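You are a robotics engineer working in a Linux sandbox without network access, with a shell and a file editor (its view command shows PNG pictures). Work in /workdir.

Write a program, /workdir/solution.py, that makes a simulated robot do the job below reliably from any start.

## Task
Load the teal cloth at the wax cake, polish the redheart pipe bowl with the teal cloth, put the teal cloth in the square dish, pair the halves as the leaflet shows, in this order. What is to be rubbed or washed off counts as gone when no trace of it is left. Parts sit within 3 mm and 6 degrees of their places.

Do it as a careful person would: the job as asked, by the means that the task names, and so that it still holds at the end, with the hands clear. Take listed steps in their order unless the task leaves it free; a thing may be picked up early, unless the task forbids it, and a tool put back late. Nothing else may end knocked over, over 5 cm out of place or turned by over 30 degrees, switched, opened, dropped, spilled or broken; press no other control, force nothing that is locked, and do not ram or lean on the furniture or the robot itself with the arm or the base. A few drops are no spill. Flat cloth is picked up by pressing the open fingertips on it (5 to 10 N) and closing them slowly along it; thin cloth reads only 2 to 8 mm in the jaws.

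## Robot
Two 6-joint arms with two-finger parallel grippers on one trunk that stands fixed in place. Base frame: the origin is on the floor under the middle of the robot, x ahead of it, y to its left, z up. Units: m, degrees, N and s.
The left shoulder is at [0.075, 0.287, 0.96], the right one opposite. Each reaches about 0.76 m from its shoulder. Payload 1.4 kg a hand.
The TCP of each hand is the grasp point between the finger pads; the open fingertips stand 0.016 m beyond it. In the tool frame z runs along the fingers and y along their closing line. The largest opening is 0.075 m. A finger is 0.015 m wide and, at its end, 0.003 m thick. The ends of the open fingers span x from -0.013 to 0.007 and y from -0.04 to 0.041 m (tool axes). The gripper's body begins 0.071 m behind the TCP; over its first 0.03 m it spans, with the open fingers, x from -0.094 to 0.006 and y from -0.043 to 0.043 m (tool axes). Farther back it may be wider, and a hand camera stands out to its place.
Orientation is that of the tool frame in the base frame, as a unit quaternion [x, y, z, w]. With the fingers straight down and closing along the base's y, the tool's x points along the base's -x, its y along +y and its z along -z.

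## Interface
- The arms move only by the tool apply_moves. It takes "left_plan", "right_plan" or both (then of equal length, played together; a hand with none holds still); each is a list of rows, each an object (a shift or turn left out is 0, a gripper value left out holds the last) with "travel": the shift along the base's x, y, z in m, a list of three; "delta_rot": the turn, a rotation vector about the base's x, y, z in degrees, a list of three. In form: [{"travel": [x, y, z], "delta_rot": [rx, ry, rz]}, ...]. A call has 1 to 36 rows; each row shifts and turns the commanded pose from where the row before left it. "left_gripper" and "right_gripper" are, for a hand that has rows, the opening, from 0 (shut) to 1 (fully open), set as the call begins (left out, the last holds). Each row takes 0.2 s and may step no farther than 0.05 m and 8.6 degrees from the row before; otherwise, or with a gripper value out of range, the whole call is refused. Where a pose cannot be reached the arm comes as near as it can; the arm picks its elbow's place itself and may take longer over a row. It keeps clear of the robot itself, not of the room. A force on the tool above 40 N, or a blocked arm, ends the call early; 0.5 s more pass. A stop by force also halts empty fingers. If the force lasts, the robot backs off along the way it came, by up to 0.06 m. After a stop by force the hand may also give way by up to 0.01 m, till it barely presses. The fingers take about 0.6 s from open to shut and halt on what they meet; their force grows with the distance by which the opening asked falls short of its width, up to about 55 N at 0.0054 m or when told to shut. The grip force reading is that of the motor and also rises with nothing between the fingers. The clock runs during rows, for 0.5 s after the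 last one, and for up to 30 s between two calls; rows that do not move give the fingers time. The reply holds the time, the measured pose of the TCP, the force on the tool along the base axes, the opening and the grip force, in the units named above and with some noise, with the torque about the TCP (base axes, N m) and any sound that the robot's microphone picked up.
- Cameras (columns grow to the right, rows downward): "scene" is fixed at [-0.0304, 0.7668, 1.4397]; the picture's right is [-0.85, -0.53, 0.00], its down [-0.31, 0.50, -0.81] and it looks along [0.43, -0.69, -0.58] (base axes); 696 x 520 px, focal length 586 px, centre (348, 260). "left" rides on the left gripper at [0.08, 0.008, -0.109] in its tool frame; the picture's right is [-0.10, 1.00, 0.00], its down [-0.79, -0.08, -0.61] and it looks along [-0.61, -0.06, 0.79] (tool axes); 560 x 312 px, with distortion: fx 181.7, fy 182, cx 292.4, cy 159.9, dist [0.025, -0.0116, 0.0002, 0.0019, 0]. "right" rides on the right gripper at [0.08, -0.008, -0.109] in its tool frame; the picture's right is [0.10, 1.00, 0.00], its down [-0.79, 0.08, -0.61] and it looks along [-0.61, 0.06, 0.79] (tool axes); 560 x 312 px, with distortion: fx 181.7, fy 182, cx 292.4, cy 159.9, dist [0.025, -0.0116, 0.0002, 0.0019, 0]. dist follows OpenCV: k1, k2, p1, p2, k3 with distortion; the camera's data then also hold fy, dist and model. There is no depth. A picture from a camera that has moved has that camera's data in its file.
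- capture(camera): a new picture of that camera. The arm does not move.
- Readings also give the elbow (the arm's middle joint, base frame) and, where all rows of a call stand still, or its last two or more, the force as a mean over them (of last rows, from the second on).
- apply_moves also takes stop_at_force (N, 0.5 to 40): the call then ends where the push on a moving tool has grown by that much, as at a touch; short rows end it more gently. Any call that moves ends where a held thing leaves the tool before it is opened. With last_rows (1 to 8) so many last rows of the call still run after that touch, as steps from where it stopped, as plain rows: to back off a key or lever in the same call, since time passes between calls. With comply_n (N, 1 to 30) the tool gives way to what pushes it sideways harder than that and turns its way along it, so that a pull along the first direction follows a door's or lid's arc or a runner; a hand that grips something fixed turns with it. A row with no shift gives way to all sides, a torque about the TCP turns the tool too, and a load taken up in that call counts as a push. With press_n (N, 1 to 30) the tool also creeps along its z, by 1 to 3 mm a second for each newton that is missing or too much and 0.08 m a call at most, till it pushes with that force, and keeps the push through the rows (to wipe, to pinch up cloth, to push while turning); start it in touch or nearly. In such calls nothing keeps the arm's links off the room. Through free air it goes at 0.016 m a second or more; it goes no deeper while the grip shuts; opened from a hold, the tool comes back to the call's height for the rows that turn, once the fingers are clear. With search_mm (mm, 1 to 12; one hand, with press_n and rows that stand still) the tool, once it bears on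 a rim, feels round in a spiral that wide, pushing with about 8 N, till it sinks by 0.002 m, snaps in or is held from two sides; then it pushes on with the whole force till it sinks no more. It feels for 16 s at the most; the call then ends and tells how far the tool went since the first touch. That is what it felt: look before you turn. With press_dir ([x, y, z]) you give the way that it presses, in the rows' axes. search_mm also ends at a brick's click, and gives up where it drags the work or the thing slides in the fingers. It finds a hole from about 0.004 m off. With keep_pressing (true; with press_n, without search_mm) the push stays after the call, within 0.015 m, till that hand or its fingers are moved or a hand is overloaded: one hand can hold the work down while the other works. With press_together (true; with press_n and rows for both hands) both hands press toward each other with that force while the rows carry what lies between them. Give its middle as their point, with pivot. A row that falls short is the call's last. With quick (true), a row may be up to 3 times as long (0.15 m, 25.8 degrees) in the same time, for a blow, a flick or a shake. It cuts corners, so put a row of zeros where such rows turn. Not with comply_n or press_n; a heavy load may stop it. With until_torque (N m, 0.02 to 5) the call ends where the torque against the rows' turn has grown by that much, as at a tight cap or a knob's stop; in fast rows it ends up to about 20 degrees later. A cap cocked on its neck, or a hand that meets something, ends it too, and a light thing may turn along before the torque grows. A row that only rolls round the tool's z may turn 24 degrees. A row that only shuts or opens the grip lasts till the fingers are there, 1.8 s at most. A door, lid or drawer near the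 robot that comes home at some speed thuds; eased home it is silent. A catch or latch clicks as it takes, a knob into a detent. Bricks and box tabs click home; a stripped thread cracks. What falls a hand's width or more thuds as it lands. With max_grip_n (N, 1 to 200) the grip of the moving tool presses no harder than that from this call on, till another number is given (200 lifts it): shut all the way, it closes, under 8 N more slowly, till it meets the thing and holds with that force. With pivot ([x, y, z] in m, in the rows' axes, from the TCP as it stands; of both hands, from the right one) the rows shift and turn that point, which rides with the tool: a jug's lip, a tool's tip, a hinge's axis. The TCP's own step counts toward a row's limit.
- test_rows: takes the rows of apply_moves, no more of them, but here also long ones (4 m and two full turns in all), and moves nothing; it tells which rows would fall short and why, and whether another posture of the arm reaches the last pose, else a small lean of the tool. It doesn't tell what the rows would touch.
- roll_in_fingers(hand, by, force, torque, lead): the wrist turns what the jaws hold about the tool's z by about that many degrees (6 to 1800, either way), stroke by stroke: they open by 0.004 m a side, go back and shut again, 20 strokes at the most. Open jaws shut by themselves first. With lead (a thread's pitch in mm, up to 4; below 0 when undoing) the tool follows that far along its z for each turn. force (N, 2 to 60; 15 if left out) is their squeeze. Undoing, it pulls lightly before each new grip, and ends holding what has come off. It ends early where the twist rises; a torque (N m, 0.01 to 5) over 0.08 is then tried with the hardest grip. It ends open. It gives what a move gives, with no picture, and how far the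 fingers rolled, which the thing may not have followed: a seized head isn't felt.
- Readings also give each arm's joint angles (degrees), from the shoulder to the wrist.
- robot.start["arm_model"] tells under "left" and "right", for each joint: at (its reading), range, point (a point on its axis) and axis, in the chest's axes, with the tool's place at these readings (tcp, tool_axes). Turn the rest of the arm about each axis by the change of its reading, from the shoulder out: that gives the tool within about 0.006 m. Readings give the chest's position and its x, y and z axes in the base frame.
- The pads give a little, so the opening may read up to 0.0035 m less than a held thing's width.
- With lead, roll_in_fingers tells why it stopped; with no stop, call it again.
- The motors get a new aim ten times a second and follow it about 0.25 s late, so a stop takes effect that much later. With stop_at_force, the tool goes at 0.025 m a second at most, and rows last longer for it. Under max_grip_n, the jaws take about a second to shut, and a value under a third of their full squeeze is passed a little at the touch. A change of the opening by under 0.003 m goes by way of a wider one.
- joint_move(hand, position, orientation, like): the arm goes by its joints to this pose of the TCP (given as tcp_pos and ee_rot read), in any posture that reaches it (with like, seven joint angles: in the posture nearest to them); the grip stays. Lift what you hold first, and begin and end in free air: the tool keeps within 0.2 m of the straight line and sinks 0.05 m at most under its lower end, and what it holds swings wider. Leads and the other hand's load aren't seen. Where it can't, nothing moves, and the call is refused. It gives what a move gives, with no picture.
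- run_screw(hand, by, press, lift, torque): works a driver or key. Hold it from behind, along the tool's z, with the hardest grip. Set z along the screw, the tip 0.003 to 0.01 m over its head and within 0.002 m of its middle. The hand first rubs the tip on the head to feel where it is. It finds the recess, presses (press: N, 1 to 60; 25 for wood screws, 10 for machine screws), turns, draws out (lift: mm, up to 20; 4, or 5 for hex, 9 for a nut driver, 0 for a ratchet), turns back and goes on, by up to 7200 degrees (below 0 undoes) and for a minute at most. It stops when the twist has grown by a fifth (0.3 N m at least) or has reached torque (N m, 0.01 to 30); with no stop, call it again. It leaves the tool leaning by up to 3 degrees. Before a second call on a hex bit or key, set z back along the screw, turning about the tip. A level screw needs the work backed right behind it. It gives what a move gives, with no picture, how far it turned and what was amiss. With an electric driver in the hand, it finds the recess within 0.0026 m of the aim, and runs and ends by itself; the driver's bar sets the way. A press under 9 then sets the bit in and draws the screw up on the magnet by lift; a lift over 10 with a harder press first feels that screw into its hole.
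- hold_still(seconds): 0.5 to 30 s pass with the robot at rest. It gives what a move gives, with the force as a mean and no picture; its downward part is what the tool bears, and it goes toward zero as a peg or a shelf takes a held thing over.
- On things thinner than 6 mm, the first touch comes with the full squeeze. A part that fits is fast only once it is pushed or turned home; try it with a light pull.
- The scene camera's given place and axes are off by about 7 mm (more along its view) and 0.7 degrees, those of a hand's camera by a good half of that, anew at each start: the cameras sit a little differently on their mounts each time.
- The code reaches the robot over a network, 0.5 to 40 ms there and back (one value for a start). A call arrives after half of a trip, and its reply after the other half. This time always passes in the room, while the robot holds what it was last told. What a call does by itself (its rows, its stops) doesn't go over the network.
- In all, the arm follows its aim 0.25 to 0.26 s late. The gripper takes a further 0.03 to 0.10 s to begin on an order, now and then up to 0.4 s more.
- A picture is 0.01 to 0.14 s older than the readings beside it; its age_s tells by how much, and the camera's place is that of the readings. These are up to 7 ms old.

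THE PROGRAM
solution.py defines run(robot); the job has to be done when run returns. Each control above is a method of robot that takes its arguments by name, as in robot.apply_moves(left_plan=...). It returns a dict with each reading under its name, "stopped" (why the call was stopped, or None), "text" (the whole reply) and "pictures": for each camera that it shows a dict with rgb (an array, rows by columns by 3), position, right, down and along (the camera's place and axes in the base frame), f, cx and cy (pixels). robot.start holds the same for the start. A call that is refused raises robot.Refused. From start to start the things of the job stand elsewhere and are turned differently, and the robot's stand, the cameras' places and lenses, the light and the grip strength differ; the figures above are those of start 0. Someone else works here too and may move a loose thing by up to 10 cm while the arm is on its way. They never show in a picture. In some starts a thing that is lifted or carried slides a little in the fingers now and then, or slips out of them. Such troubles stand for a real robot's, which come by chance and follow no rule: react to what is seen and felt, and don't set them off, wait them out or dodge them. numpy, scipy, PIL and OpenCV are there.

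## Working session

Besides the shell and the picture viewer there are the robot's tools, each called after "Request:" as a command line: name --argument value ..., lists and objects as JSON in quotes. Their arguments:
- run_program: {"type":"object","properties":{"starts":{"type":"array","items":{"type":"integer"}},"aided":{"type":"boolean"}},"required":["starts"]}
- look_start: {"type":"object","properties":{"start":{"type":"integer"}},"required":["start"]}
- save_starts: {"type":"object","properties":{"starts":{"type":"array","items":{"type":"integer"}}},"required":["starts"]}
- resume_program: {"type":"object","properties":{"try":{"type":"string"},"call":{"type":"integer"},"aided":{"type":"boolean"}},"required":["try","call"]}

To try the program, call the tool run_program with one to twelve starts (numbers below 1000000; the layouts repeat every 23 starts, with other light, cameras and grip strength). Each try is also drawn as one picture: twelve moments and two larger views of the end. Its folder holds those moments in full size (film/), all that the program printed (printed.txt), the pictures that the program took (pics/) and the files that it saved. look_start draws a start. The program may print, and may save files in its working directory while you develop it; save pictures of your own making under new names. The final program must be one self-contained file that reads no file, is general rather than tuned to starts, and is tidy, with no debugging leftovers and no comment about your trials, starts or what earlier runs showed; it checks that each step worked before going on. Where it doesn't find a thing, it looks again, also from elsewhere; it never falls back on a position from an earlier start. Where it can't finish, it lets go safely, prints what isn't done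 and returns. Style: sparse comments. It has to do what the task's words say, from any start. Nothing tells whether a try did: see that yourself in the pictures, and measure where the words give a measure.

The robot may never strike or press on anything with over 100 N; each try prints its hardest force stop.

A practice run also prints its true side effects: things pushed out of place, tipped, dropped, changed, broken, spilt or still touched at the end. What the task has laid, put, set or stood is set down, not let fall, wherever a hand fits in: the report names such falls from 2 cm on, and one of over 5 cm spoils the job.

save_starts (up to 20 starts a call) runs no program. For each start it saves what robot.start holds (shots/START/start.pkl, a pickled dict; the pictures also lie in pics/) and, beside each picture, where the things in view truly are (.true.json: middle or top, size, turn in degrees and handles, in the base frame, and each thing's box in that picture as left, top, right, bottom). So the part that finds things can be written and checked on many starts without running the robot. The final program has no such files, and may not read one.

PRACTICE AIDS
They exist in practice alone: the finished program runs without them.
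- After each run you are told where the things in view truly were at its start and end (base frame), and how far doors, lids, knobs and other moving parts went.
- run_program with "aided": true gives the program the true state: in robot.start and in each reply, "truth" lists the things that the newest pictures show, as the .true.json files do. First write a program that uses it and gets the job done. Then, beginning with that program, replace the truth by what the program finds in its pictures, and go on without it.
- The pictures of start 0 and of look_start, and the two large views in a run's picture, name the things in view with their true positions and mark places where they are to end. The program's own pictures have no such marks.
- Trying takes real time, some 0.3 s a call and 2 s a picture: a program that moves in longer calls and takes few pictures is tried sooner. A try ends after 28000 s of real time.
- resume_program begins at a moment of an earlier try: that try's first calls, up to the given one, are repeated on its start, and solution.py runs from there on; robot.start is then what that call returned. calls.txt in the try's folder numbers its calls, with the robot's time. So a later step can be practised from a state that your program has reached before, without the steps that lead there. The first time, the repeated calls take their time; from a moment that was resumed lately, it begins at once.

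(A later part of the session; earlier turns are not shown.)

Request:
run_program --starts '[0]' --aided true

```text
start 0: the program ran to its end; ended at 61 s after 54 calls; force stops 0; side effects: none; picture: runs/003_start0/film.png
truly, at the start (base frame, m): teal cloth middle [0.455, 0.002, 0.742], its own corners [[0.408, 0.049, 0.742], [0.417, -0.05, 0.742], [0.501, -0.044, 0.742], [0.492, 0.055, 0.742]], 100% lying open; wax cake middle [0.429, -0.115, 0.755], turned 23.0 degrees; redheart pipe bowl middle [0.343, -0.306, 0.757], turned -136.0 degrees; square dish top [0.27, -0.134, 0.744], turned -99.0 degrees; boxwood pipe bowl middle [0.445, 0.311, 0.757], turned -57.0 degrees; boxwood pipe stem middle [0.55, -0.263, 0.745], turned -21.0 degrees; purpleheart pipe bowl middle [0.504, 0.418, 0.757], turned 29.0 degrees; purpleheart pipe stem middle [0.598, -0.115, 0.745], turned -29.0 degrees; holly pipe bowl middle [0.591, 0.424, 0.757], turned 133.0 degrees; holly pipe stem middle [0.523, -0.109, 0.745], turned 5.0 degrees; ebony pipe bowl middle [0.407, 0.244, 0.757], turned 2.0 degrees; ebony pipe stem middle [0.632, -0.183, 0.745], turned 20.0 degrees; redheart pipe stem middle [0.519, -0.185, 0.745], turned 17.0 degrees; square dish middle [0.27, -0.134, 0.748], turned -99.0 degrees
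truly, at the end (base frame, m): teal cloth middle [0.455, 0.002, 0.742], its own corners [[0.408, 0.049, 0.742], [0.417, -0.05, 0.742], [0.501, -0.044, 0.742], [0.492, 0.055, 0.742]], 100% lying open; wax cake middle [0.429, -0.115, 0.755], turned 23.0 degrees; redheart pipe bowl middle [0.343, -0.306, 0.757], turned -136.0 degrees; square dish top [0.27, -0.134, 0.744], turned -99.0 degrees; boxwood pipe bowl middle [0.445, 0.311, 0.757], turned -57.0 degrees; boxwood pipe stem middle [0.55, -0.263, 0.745], turned -21.0 degrees; purpleheart pipe bowl middle [0.504, 0.418, 0.757], turned 29.0 degrees; purpleheart pipe stem middle [0.598, -0.115, 0.745], turned -29.0 degrees; holly pipe bowl middle [0.591, 0.424, 0.757], turned 133.0 degrees; holly pipe stem middle [0.523, -0.109, 0.745], turned 5.0 degrees; ebony pipe bowl middle [0.407, 0.244, 0.757], turned 2.0 degrees; ebony pipe stem middle [0.632, -0.183, 0.745], turned 20.0 degrees; redheart pipe stem middle [0.519, -0.185, 0.745], turned 17.0 degrees; square dish middle [0.27, -0.134, 0.748], turned -99.0 degrees; small drill bush middle [0.425, 0.489, 0.758], turned -90.0 degrees; small drill bush middle [0.465, 0.489, 0.758], turned -90.0 degrees
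th': [{'name': 'teal cloth', 'centre': [0.455, 0.002, 0.742], 'corners': [[0.417, -0.05, 0.742], [0.501, -0.044, 0.742], [0.492, 0.055, 0.742], [0.408, 0.049, 0.742]], 'top_z': 0.745, 'own_corners': [[0.408, 0.049, 0.742], [0.417, -0.05, 0.742], [0.501, -0.044, 0.742], [0.492, 0.055, 0.742]], 'lies_open': 1.0}, {'name': 'wax cake', 'centre': [0.429, -0.115, 0.755], 'size': [0.05, 0.075, 0.03], 'yaw': 23.0, 'tilt': 0, 'foot_top_z': [0.74, 0.77]}, {'name': 'redheart pipe bowl', 'centre': [0.343, -0.306, 0.757], 'size': [0.045, 0.034, 0.035], 'yaw': -136.0, 'tilt': 0, 'foot_top_z': [0.74, 0.775]}, {'name': 'square dish', 'top': [0.27, -0.134, 0.744], 'size': [0.11, 0.09], 'yaw': -99.0}, {'name': 'boxwood pipe bowl', 'centre': [0.445, 0.311, 0.757], 'size': [0.045, 0.034, 0.035], 'yaw': -57.0, 'tilt': 0, 'foot_top_z': [0.74, 0.775]}, {'name': 'boxwood pipe stem', 'centre': [0.55, -0.263, 0.745], 'size': [0.045, 0.034, 0.022], 'yaw': -21.0, 'tilt': 15, 'foot_top_z': [0.728, 0.761]}, {'name': 'purpleheart pipe bowl', 'centre': [0.504, 0.418, 0.757], 'size': [0.045, 0.034, 0.035], 'yaw': 29.0, 'tilt': 0, 'foot_top_z': [0.74, 0.775]}, {'name': 'purpleheart pipe stem', 'centre': [0.598, -0.115, 0.745], 'size': [0.045, 0.034, 0.022], 'yaw': -29.0, 'tilt': 15, 'foot_top_z': [0.728, 0.761]}, {'name': 'holly pipe bowl', 'centre': [0.591, 0.424, 0.757], 'size': [0.045, 0.034, 0.035], 'yaw': 133.0, 'tilt': 0, 'foot_top_z': [0.74, 0.775]}, {'name': 'holly pipe stem', 'centre': [0.523, -0.109, 0.745], 'size': [0.045, 0.034, 0.022], 'yaw': 5.0, 'tilt': 15, 'foot_top_z': [0.728, 0.761]}, {'name': 'ebony pipe bowl', 'centre': [0.407, 0.244, 0.757], 'size': [0.045, 0.034, 0.035], 'yaw': 2.0, 'tilt': 0, 'foot_top_z': [0.74, 0.775]}, {'name': 'ebony pipe stem', 'centre': [0.632, -0.183, 0.745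], 'size': [0.045, 0.034, 0.022], 'yaw': 20.0, 'tilt': 15, 'foot_top_z': [0.728, 0.761]}, {'name': 'redheart pipe stem', 'centre': [0.519, -0.185, 0.745], 'size': [0.045, 0.034, 0.022], 'yaw': 17.0, 'tilt': 15, 'foot_top_z': [0.728, 0.761]}, {'name': 'square dish', 'centre': [0.27, -0.134, 0.748], 'size': [0.125, 0.105, 0.016], 'yaw': -99.0, 'tilt': 0, 'foot_top_z': [0.74, 0.756]}, {'name': 'small drill bush', 'centre': [0.425, 0.489, 0.758], 'size': [0.016, 0.016, 0.022], 'yaw': -90.0, 'tilt': 0, 'foot_top_z': [0.747, 0.769]}, {'name': 'small drill bush', 'centre': [0.465, 0.489, 0.758], 'size': [0.016, 0.016, 0.022], 'yaw': -90.0, 'tilt': 0, 'foot_top_z': [0.747, 0.769]}], 'pictures': {}}
```

```bash
cd /workdir; ls runs/003_start0 runs/003_start0/pics | head -80 | tr '\n' ' '; cut -c1-420 runs/003_start0/printed.txt | grep -v '^cap' | head -60; grep '^cap' runs/003_start0/printed.txt | head -3| cut -c1-600; head -5 runs/003_start0/calls.txt | cut -c1-300
```

```text
runs/003_start0: calls.txt film film.png pics printed.txt solution.py  runs/003_start0/pics: 000_left.json 000_left.png 000_right.json 000_right.png 000_scene.json 000_scene.png 002_left.json 002_left.png 004_left.json 004_left.png 007_left.json 007_left.png 009_left.json 009_left.png 011_left.json 011_left.png 014_left.json 014_left.png 016_left.json 016_left.png 018_left.json 018_left.png 021_left.json 021_left.png 023_left.json 023_left.png 026_left.json 026_left.png 028_left.json 028_left.png 030_left.json 030_left.png 033_left.json 033_left.png 035_left.json 035_left.png 037_right.json 037_right.png 040_right.json 040_right.png 042_right.json 042_right.png 045_right.json 045_right.png 047_right.json 047_right.png 050_right.json 050_right.png 052_right.json 052_right.png 055_right.json 055_right.png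 057_right.json 057_right.png 059_right.json 059_right.png 062_right.json 062_right.png 063_scene.json 063_scene.png /workdir/runs/003_start0 ['.link', 'solution.py', 'printed.txt', 'pics'] True ['Refused', 'start']
left [0.4  0.12 0.95] err [-13.6   1.5  -0.1] [-0.1  1.2  0.6] [-8.7, 3.8, -2.9] [28.0, 23.7, 0.0, 81.8, 65.6, 90.8, 8.5] None [] 2.1 1.39
t: 2.1
left_tcp_pos: [0.3864, 0.1215, 0.9499]
left_ee_rot: [0.168, 0.983, -0.017, 0.076]
left_contact_force: [-8.7, 3.8, -2.9]
left_mean force: [-9.15, 3.78, -3.6]
left_wrist_torque: [-0.01, 0.14, 0.11]
left_finger_gap: 0.0751
left_finger_force: 0.1
left_joint angles: [28.0, 23.7, 0.0, 81.8, 65.6, 90.8, 8.5]
left_elbow: [0.1709, 0.241, 1.2019]
right_tcp_pos: [0.2562, -0.471, 0.9659]
right_ee_rot: [0.008, 1.0, 0.003, -0.003]
right_contact_force: [0.9, 0.0, -0.6]
right_mean force: [0.5, 0.12, -0.3]
right_wrist_torque: [-0.01, -0.02, 0.01]
right_finger_gap: 0.0751
right_finger_force: 0.0
right_joint angles: [-35.6, 5.6, 0.0, 102.0, 72.9, 89.9, -34.8]
right_elbow: [0.0969, -0.327, 1.2228]
left joints allow a turn about the tool's z of: [130.0, -110.0]
chest position: [0.0001, 0.0, 0.9601]
chest axes: [[1.0, 0.0, 0.0], [0.0, 1.0, 0.0], [0.0, 0.0, 1.0]]
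left [0.56 0.2  0.82] err [-7.7 -2.2  4.5] [-0.4  0.5 -1.2] [-14.0, 3.1, -0.4] [11.5, 55.1, 0.0, 58.4, 52.2, 92.1, 10.1] None [] 4.7 1.78
left [0.56 0.1  0.82] err [ 3.6 -3.5 10.7] [-1.1 -1.2 -1. ] [-13.7, 6.5, -0.2] [21.8, 69.4, 0.0, 29.6, 65.5, 94.7, 20.4] None [] 6.5 1.33
left [0.57 0.02 0.82] err [-6.5 -3.3  9.3] [-0.9  0.9  0.6] [-11.9, 6.9, -1.0] [29.8, 69.9, 0.0, 30.3, 56.1, 95.2, 14.5] None [] 8.0 1.24
left [0.55 0.2  0.9 ] err [ -1.3  -3.4 -11.3] [-0.8  2.2  0.2] [10.1, -3.1, 0.0] [13.6, 29.7, 0.0, 93.4, 19.8, 97.8, 11.4] None [] 10.4 1.85
left [0.64 0.2  0.86] err [-1.8 -2.3  7.9] [-0.5 -1.5  0.7] [-14.9, 2.5, -0.6] [11.5, 48.4, 0.0, 68.5, 22.3, 97.6, 9.5] None [] 12.2 1.22
left [0.64 0.1  0.9 ] err [-1.4 -4.3 11.7] [-1.4 -1.5  0.8] [-12.7, 6.2, -0.9] [20.9, 49.0, 0.0, 60.2, 24.6, 97.7, 8.8] None [] 14.0 1.44
left [0.66 0.1  0.96] err [-2.6 -6.7 11.2] [-1.4 -1.4  0.3] [-15.1, 5.2, -2.9] [20.6, 49.8, 0.0, 48.3, 30.7, 97.7, 7.7] None [] 15.5 1.28
left [0.44 0.3  0.9 ] err [  5.5  -0.9 -11.8] [0.7 0.  0.6] [11.2, -0.5, 0.5] [0.3, 37.4, 0.0, 75.7, 66.9, 90.7, 1.0] None [] 18.7 2.57
left [0.445 0.311 0.8  ] err [ 4.   4.8 12.6] [ 0.6 -1.4  1.7] [-0.5, 0.3, 3.2] [3.1, 38.3, 0.0, 92.3, 47.9, 90.7, -52.2] None [] 21.4 1.87
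left [0.445 0.311 0.8  ] err [ 6.5 -0.2  4. ] [ 0.8 -1.3 -1.5] [0.9, -1.5, 1.8] [-4.2, 42.3, 0.0, 87.3, 49.1, 90.7, 27.3] None [] 25.0 2.87
left [0.44 0.3  0.84] err [ -7.6   3.3 -15.7] [0.7 1.9 1.5] [-2.7, 0.8, -4.0] [-0.4, 40.7, 0.0, 85.8, 55.5, 90.6, 1.1] None [] 26.9 1.25
left [0.5   0.418 0.8  ] err [2.7 0.7 8. ] [ 1.  -1.   0.9] [-15.0, -4.6, -0.1] [-13.6, 59.6, 0.0, 54.4, 64.8, 90.8, -12.7] None [] 28.9 1.66
left [0.4   0.418 0.82 ] err [ 0.2 -0.2 -6. ] [-0.2  2.1  1. ] [7.8, 2.1, -1.7] [-19.6, 23.2, 0.0, 116.0, 23.8, 84.3, -17.8] None [] 30.8 1.35
left [0.3  0.35 0.96] err [-3.  -0.2 -7.4] [-1.1  1.  -0.5] [-2.9, 1.5, -4.6] [-10.5, 4.3, 0.0, 106.5, 70.3, 89.1, -11.0] None [] 33.2 1.92
right [ 0.343 -0.306  0.9  ] err [-7.6 -2.7  2.4] [0.5 0.6 0.7] [-3.8, -0.6, 0.6] [-1.7, 13.4, 0.0, 107.5, 59.7, 89.5, -2.5] None [] 35.5 1.94
right [ 0.343 -0.306  0.8  ] err [-1.  -2.3  7.7] [ 0.5 -0.5  0.5] [0.2, -1.5, 2.6] [-1.7, 23.3, 0.0, 118.1, 38.1, 89.5, -2.1] None [] 37.3 1.23
right [ 0.343 -0.306  0.8  ] err [-2.1 -1.3 -0.1] [ 0.6  0.7 -1.5] [4.8, -0.6, 0.2] [3.7, 23.2, 0.0, 120.6, 36.9, 89.4, -38.7] None [] 39.7 1.88
right [ 0.343 -0.306  0.8  ] err [-0.2  3.9 -0.5] [0.6 0.9 1.6] [4.1, 0.5, -1.4] [-6.2, 23.8, 0.0, 120.1, 36.9, 89.5, 38.2] None [] 43.2 2.74
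right [ 0.343 -0.306  0.8  ] err [-3.7  4.1 -3. ] [0.7 1.7 1.8] [7.7, 0.5, -3.2] [-9.6, 19.4, 0.0, 127.5, 34.9, 89.5, 78.6] None [] 45.6 2.15
right [ 0.343 -0.306  0.8  ] err [-0.4 -0.7  2.4] [ 0.5 -1.1 -1.5] [-6.2, -1.2, 1.2] [-1.7, 23.6, 0.0, 119.0, 36.2, 89.5, -0.1] None [] 49.1 3.47
right [ 0.343 -0.306  0.8  ] err [-4.1  0.  -4.9] [ 0.3  1.9 -1.6] [6.5, -0.6, -3.3] [7.4, 19.4, 0.0, 127.9, 34.6, 89.4, -81.0] None [] 52.7 2.76
right [ 0.45 -0.2   0.86] err [ 1.5 -1.2  6.2] [ 1.  -0.9  0.6] [-11.3, -4.8, -1.0] [13.5, 41.6, 0.0, 73.6, 63.6, 89.3, 3.0] None [] 56.0 2.09
right [ 0.52  -0.185  0.8  ] err [-7.7 -3.7  5.8] [ 0.4  0.9 -1.5] [-11.8, -3.1, 0.2] [13.6, 52.3, 0.0, 67.8, 50.7, 89.1, -1.7] None [] 57.8 1.17
right [ 0.54 -0.11  0.8 ] err [ 0.8  2.3 10. ] [ 1.2 -0.7  1.2] [-12.8, -6.2, 0.1] [21.5, 58.8, 0.0, 54.9, 50.8, 93.1, 15.1] None [] 59.4 1.32
right [0.45 0.   0.82] err [ 17.7 -13.9   6.2] [ 0.8 -4.4 -1.1] [-4.9, -3.1, 1.4] [34.3, 74.1, 0.0, 21.1, 80.6, 91.8, 15.4] None [] 61.1 1.21
{'stopped': None, 'text': "right hand would fall short: row 1 (row 1: the arm can't take that pose from this posture; short by 0.299 m and 0.0 degrees; no clear posture reaches the last pose from here)", 'right hand would fall short': "row 1 (row 1: the arm can't take that pose from this posture; short by 0.299 m and 0.0 degrees; no clear posture reaches the last pose from here)", 'truth': [{'name': 'teal cloth', 'ce
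cap 0.86 ['stopped', 'text', 'taken', 'truth', 'pictures']
cap 0.93 ['stopped', 'text', 'taken', 'truth', 'pictures']
cap 1.1 ['stopped', 'text', 'taken', 'truth', 'pictures']
1 2.1 s apply_moves
2 2.2 s capture
3 4.7 s apply_moves
4 4.7 s capture
5 6.5 s apply_moves
```

```bash
cd /workdir; cat > mos.py <<'E'
import sys, cv2, numpy as np, glob
def mosaic(files, out, cols=2, scale=2.0, crop=None, rot=False):
    ims=[]
    for f in files:
        im=cv2.imread(f) if isinstance(f,str) else f
        if crop: im=im[crop[1]:crop[3],crop[0]:crop[2]]
        im=cv2.resize(im,None,fx=scale,fy=scale,interpolation=cv2.INTER_CUBIC if scale>1 else cv2.INTER_AREA)
        if rot: im=np.ascontiguousarray(im[::-1,::-1])
        if isinstance(f,str): cv2.putText(im,f.split('/')[-1][:-4],(4,16),0,.55,(0,0,255),1,cv2.LINE_AA)
        ims.append(im)
    h=max(i.shape[0] for i in ims); w=max(i.shape[1] for i in ims)
    ims=[np.pad(i,((0,h-i.shape[0]),(0,w-i.shape[1]),(0,0))) for i in ims]
    while len(ims)%cols: ims.append(np.zeros_like(ims[0]))
    cv2.imwrite(out,np.vstack([np.hstack(ims[i:i+cols]) for i in range(0,len(ims),cols)]),[1,92])
if __name__=='__main__':
    d,ids,cols,scale=sys.argv[1:5]
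    d=glob.glob(f'runs/{d}*')[0]
    crop=eval(sys.argv[5]) if len(sys.argv)>5 else None
    fs=[glob.glob(f'{d}/pics/{int(i):03d}_*.png')[0] for i in ids.split(',')]
    mosaic(fs,'v/a.jpg',int(cols),float(scale),crop,len(sys.argv)>6)
E
python3 mos.py 003 4,7,11,14 2 2.2 "(80,0,520,312)" r; cp v/a.jpg v/b.jpg;  python3 mos.py 003 23,26,28,30,40,42,45,47,52 3 3 "(190,40,400,230)" r
```

```text
(no output)
```

View /workdir/v/b.jpg

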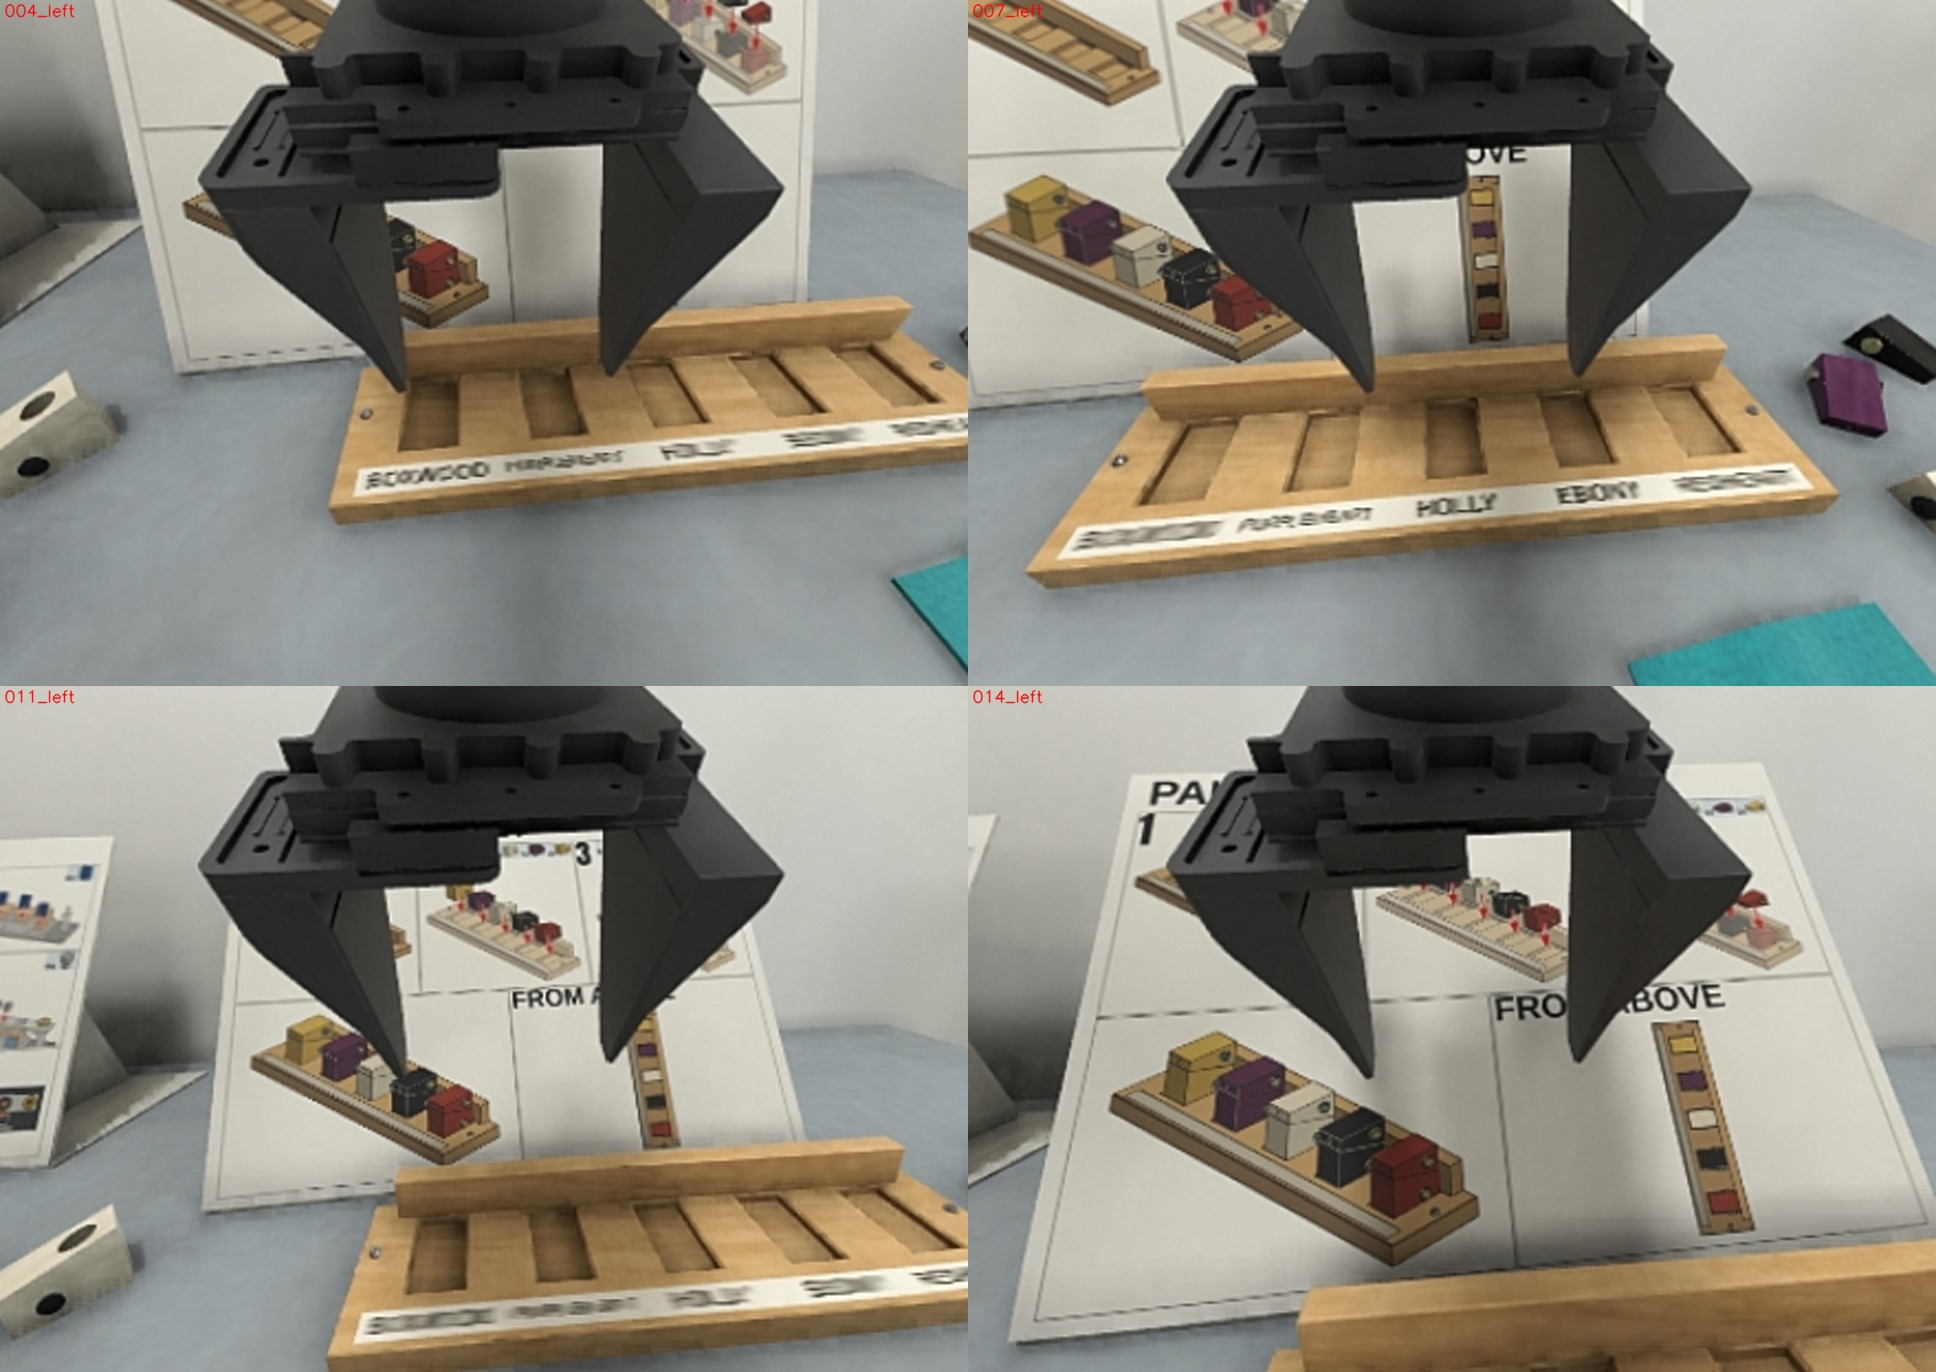

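View /workdir/v/a.jpg

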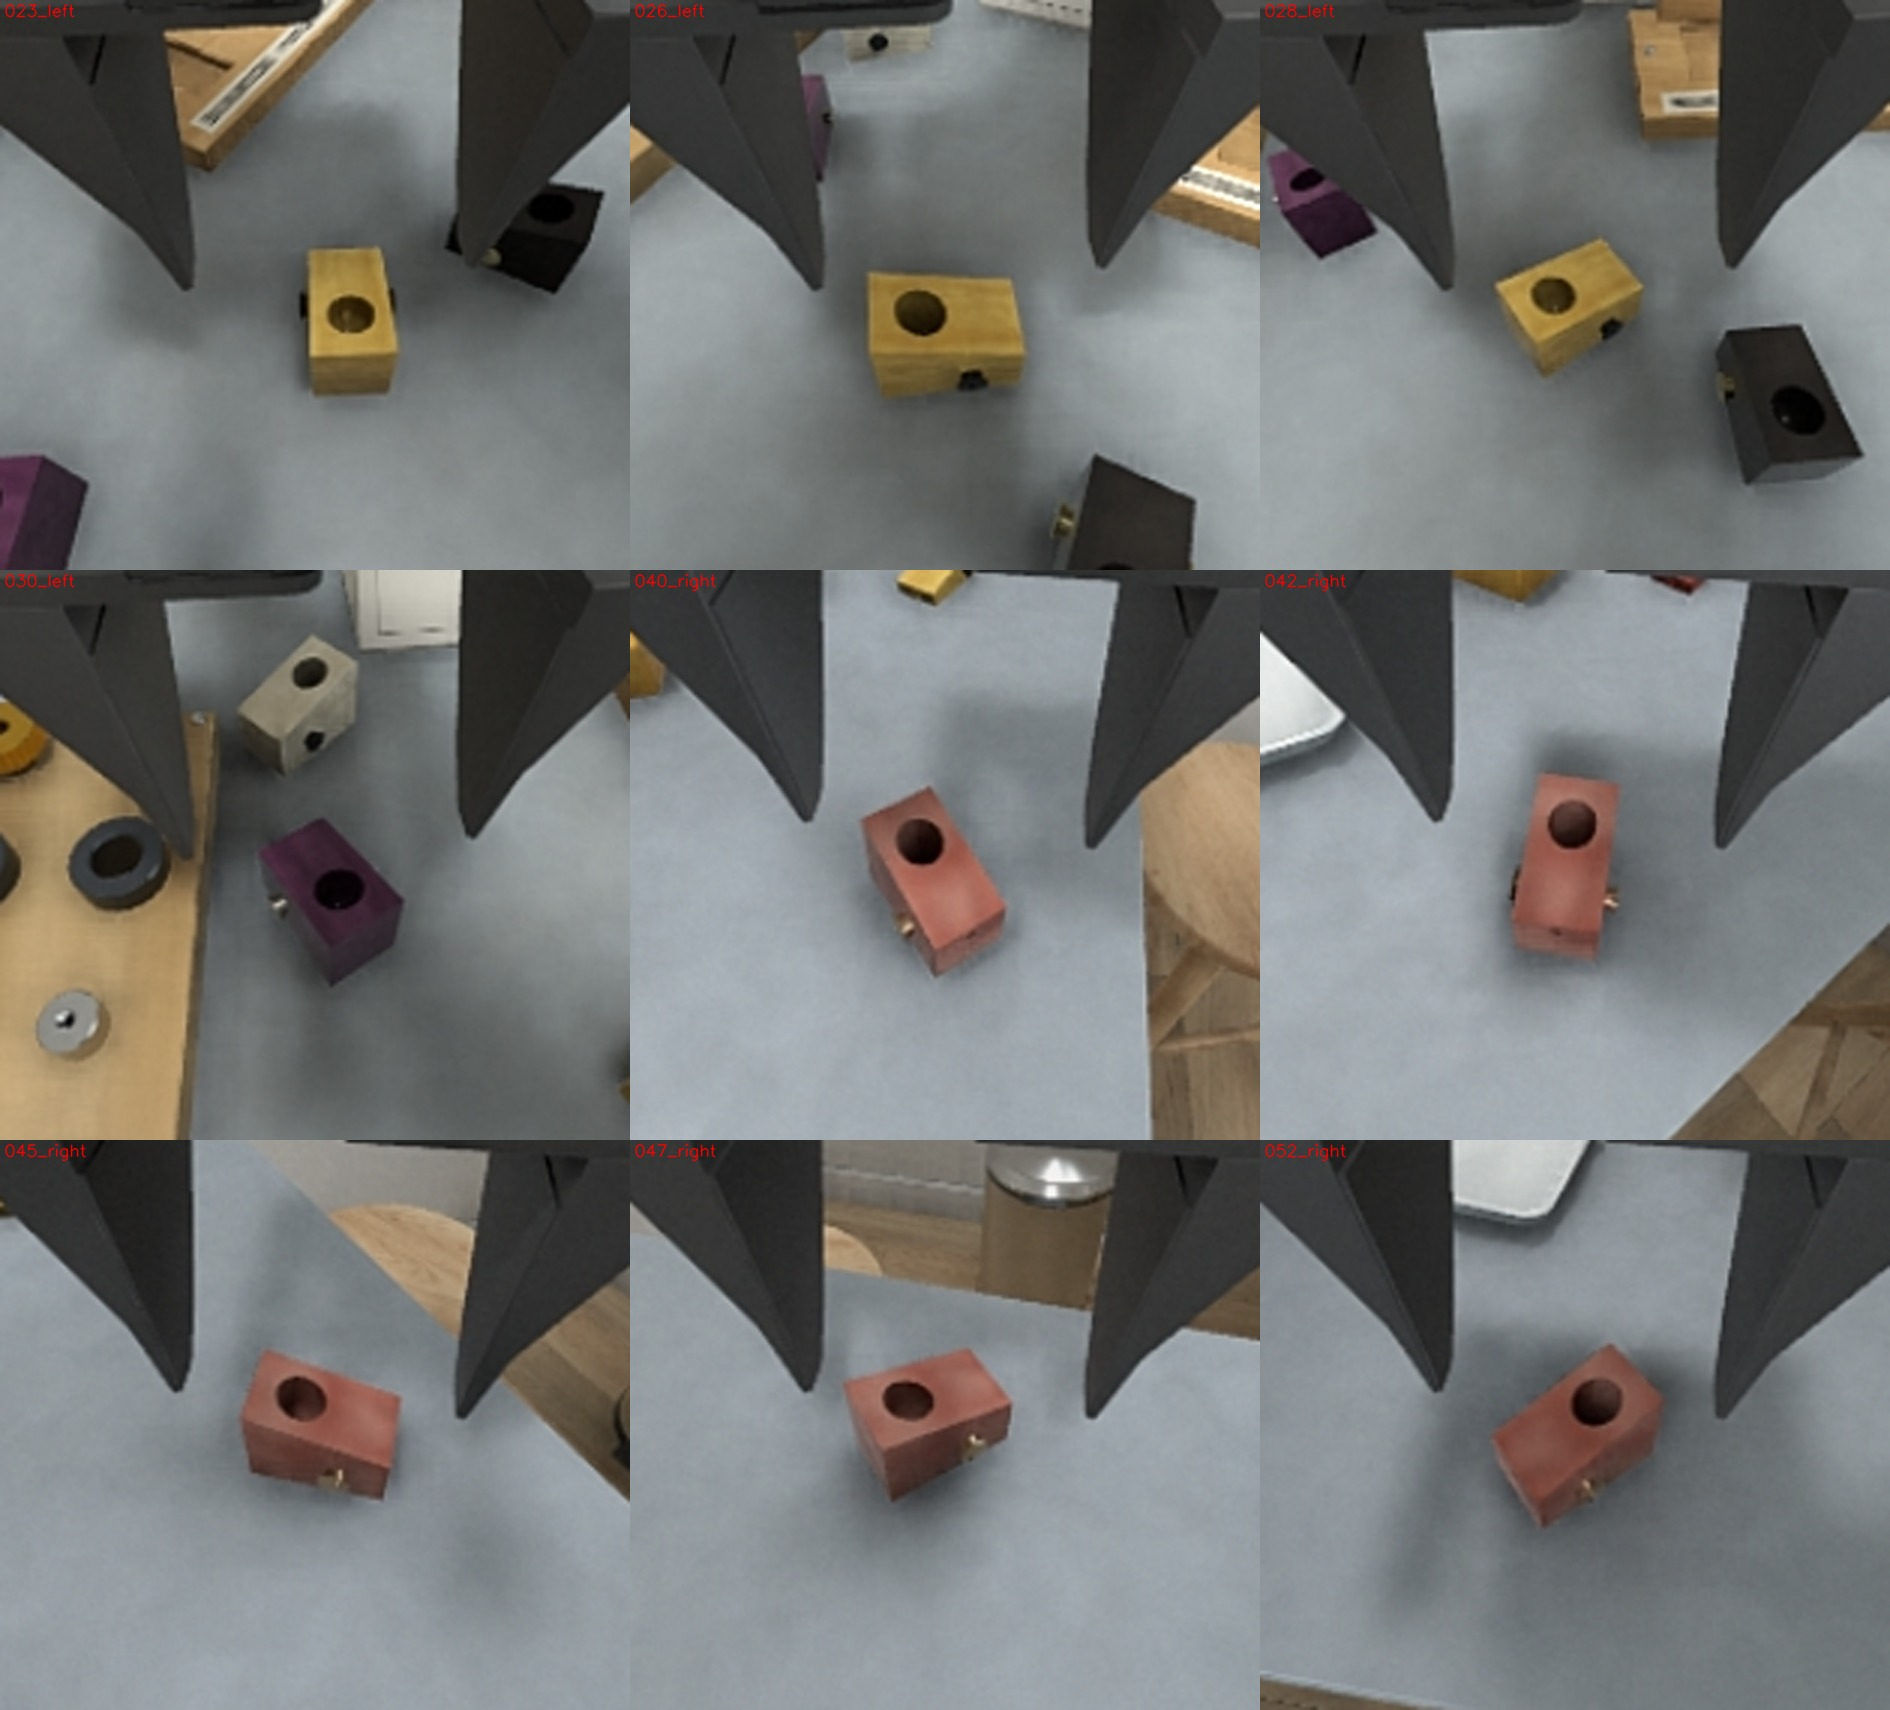

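```bash
cd /workdir; python3 - <<'E'
import cv2, numpy as np
from mos import mosaic
d='runs/003_start0/pics/'
def c(f,x0,y0,x1,y1,s):
    im=cv2.imread(d+f)[::-1,::-1]
    return cv2.resize(np.ascontiguousarray(im[y0:y1,x0:x1]),None,fx=s,fy=s,interpolation=cv2.INTER_LANCZOS4)
a=c('014_left.png',95,145,285,275,8)
cv2.imwrite('v/b.jpg',a)
E
python3 mos.py 003 16,18,57,59 2 2.6 "(130,0,470,260)" r
```

```text
(no output)
```

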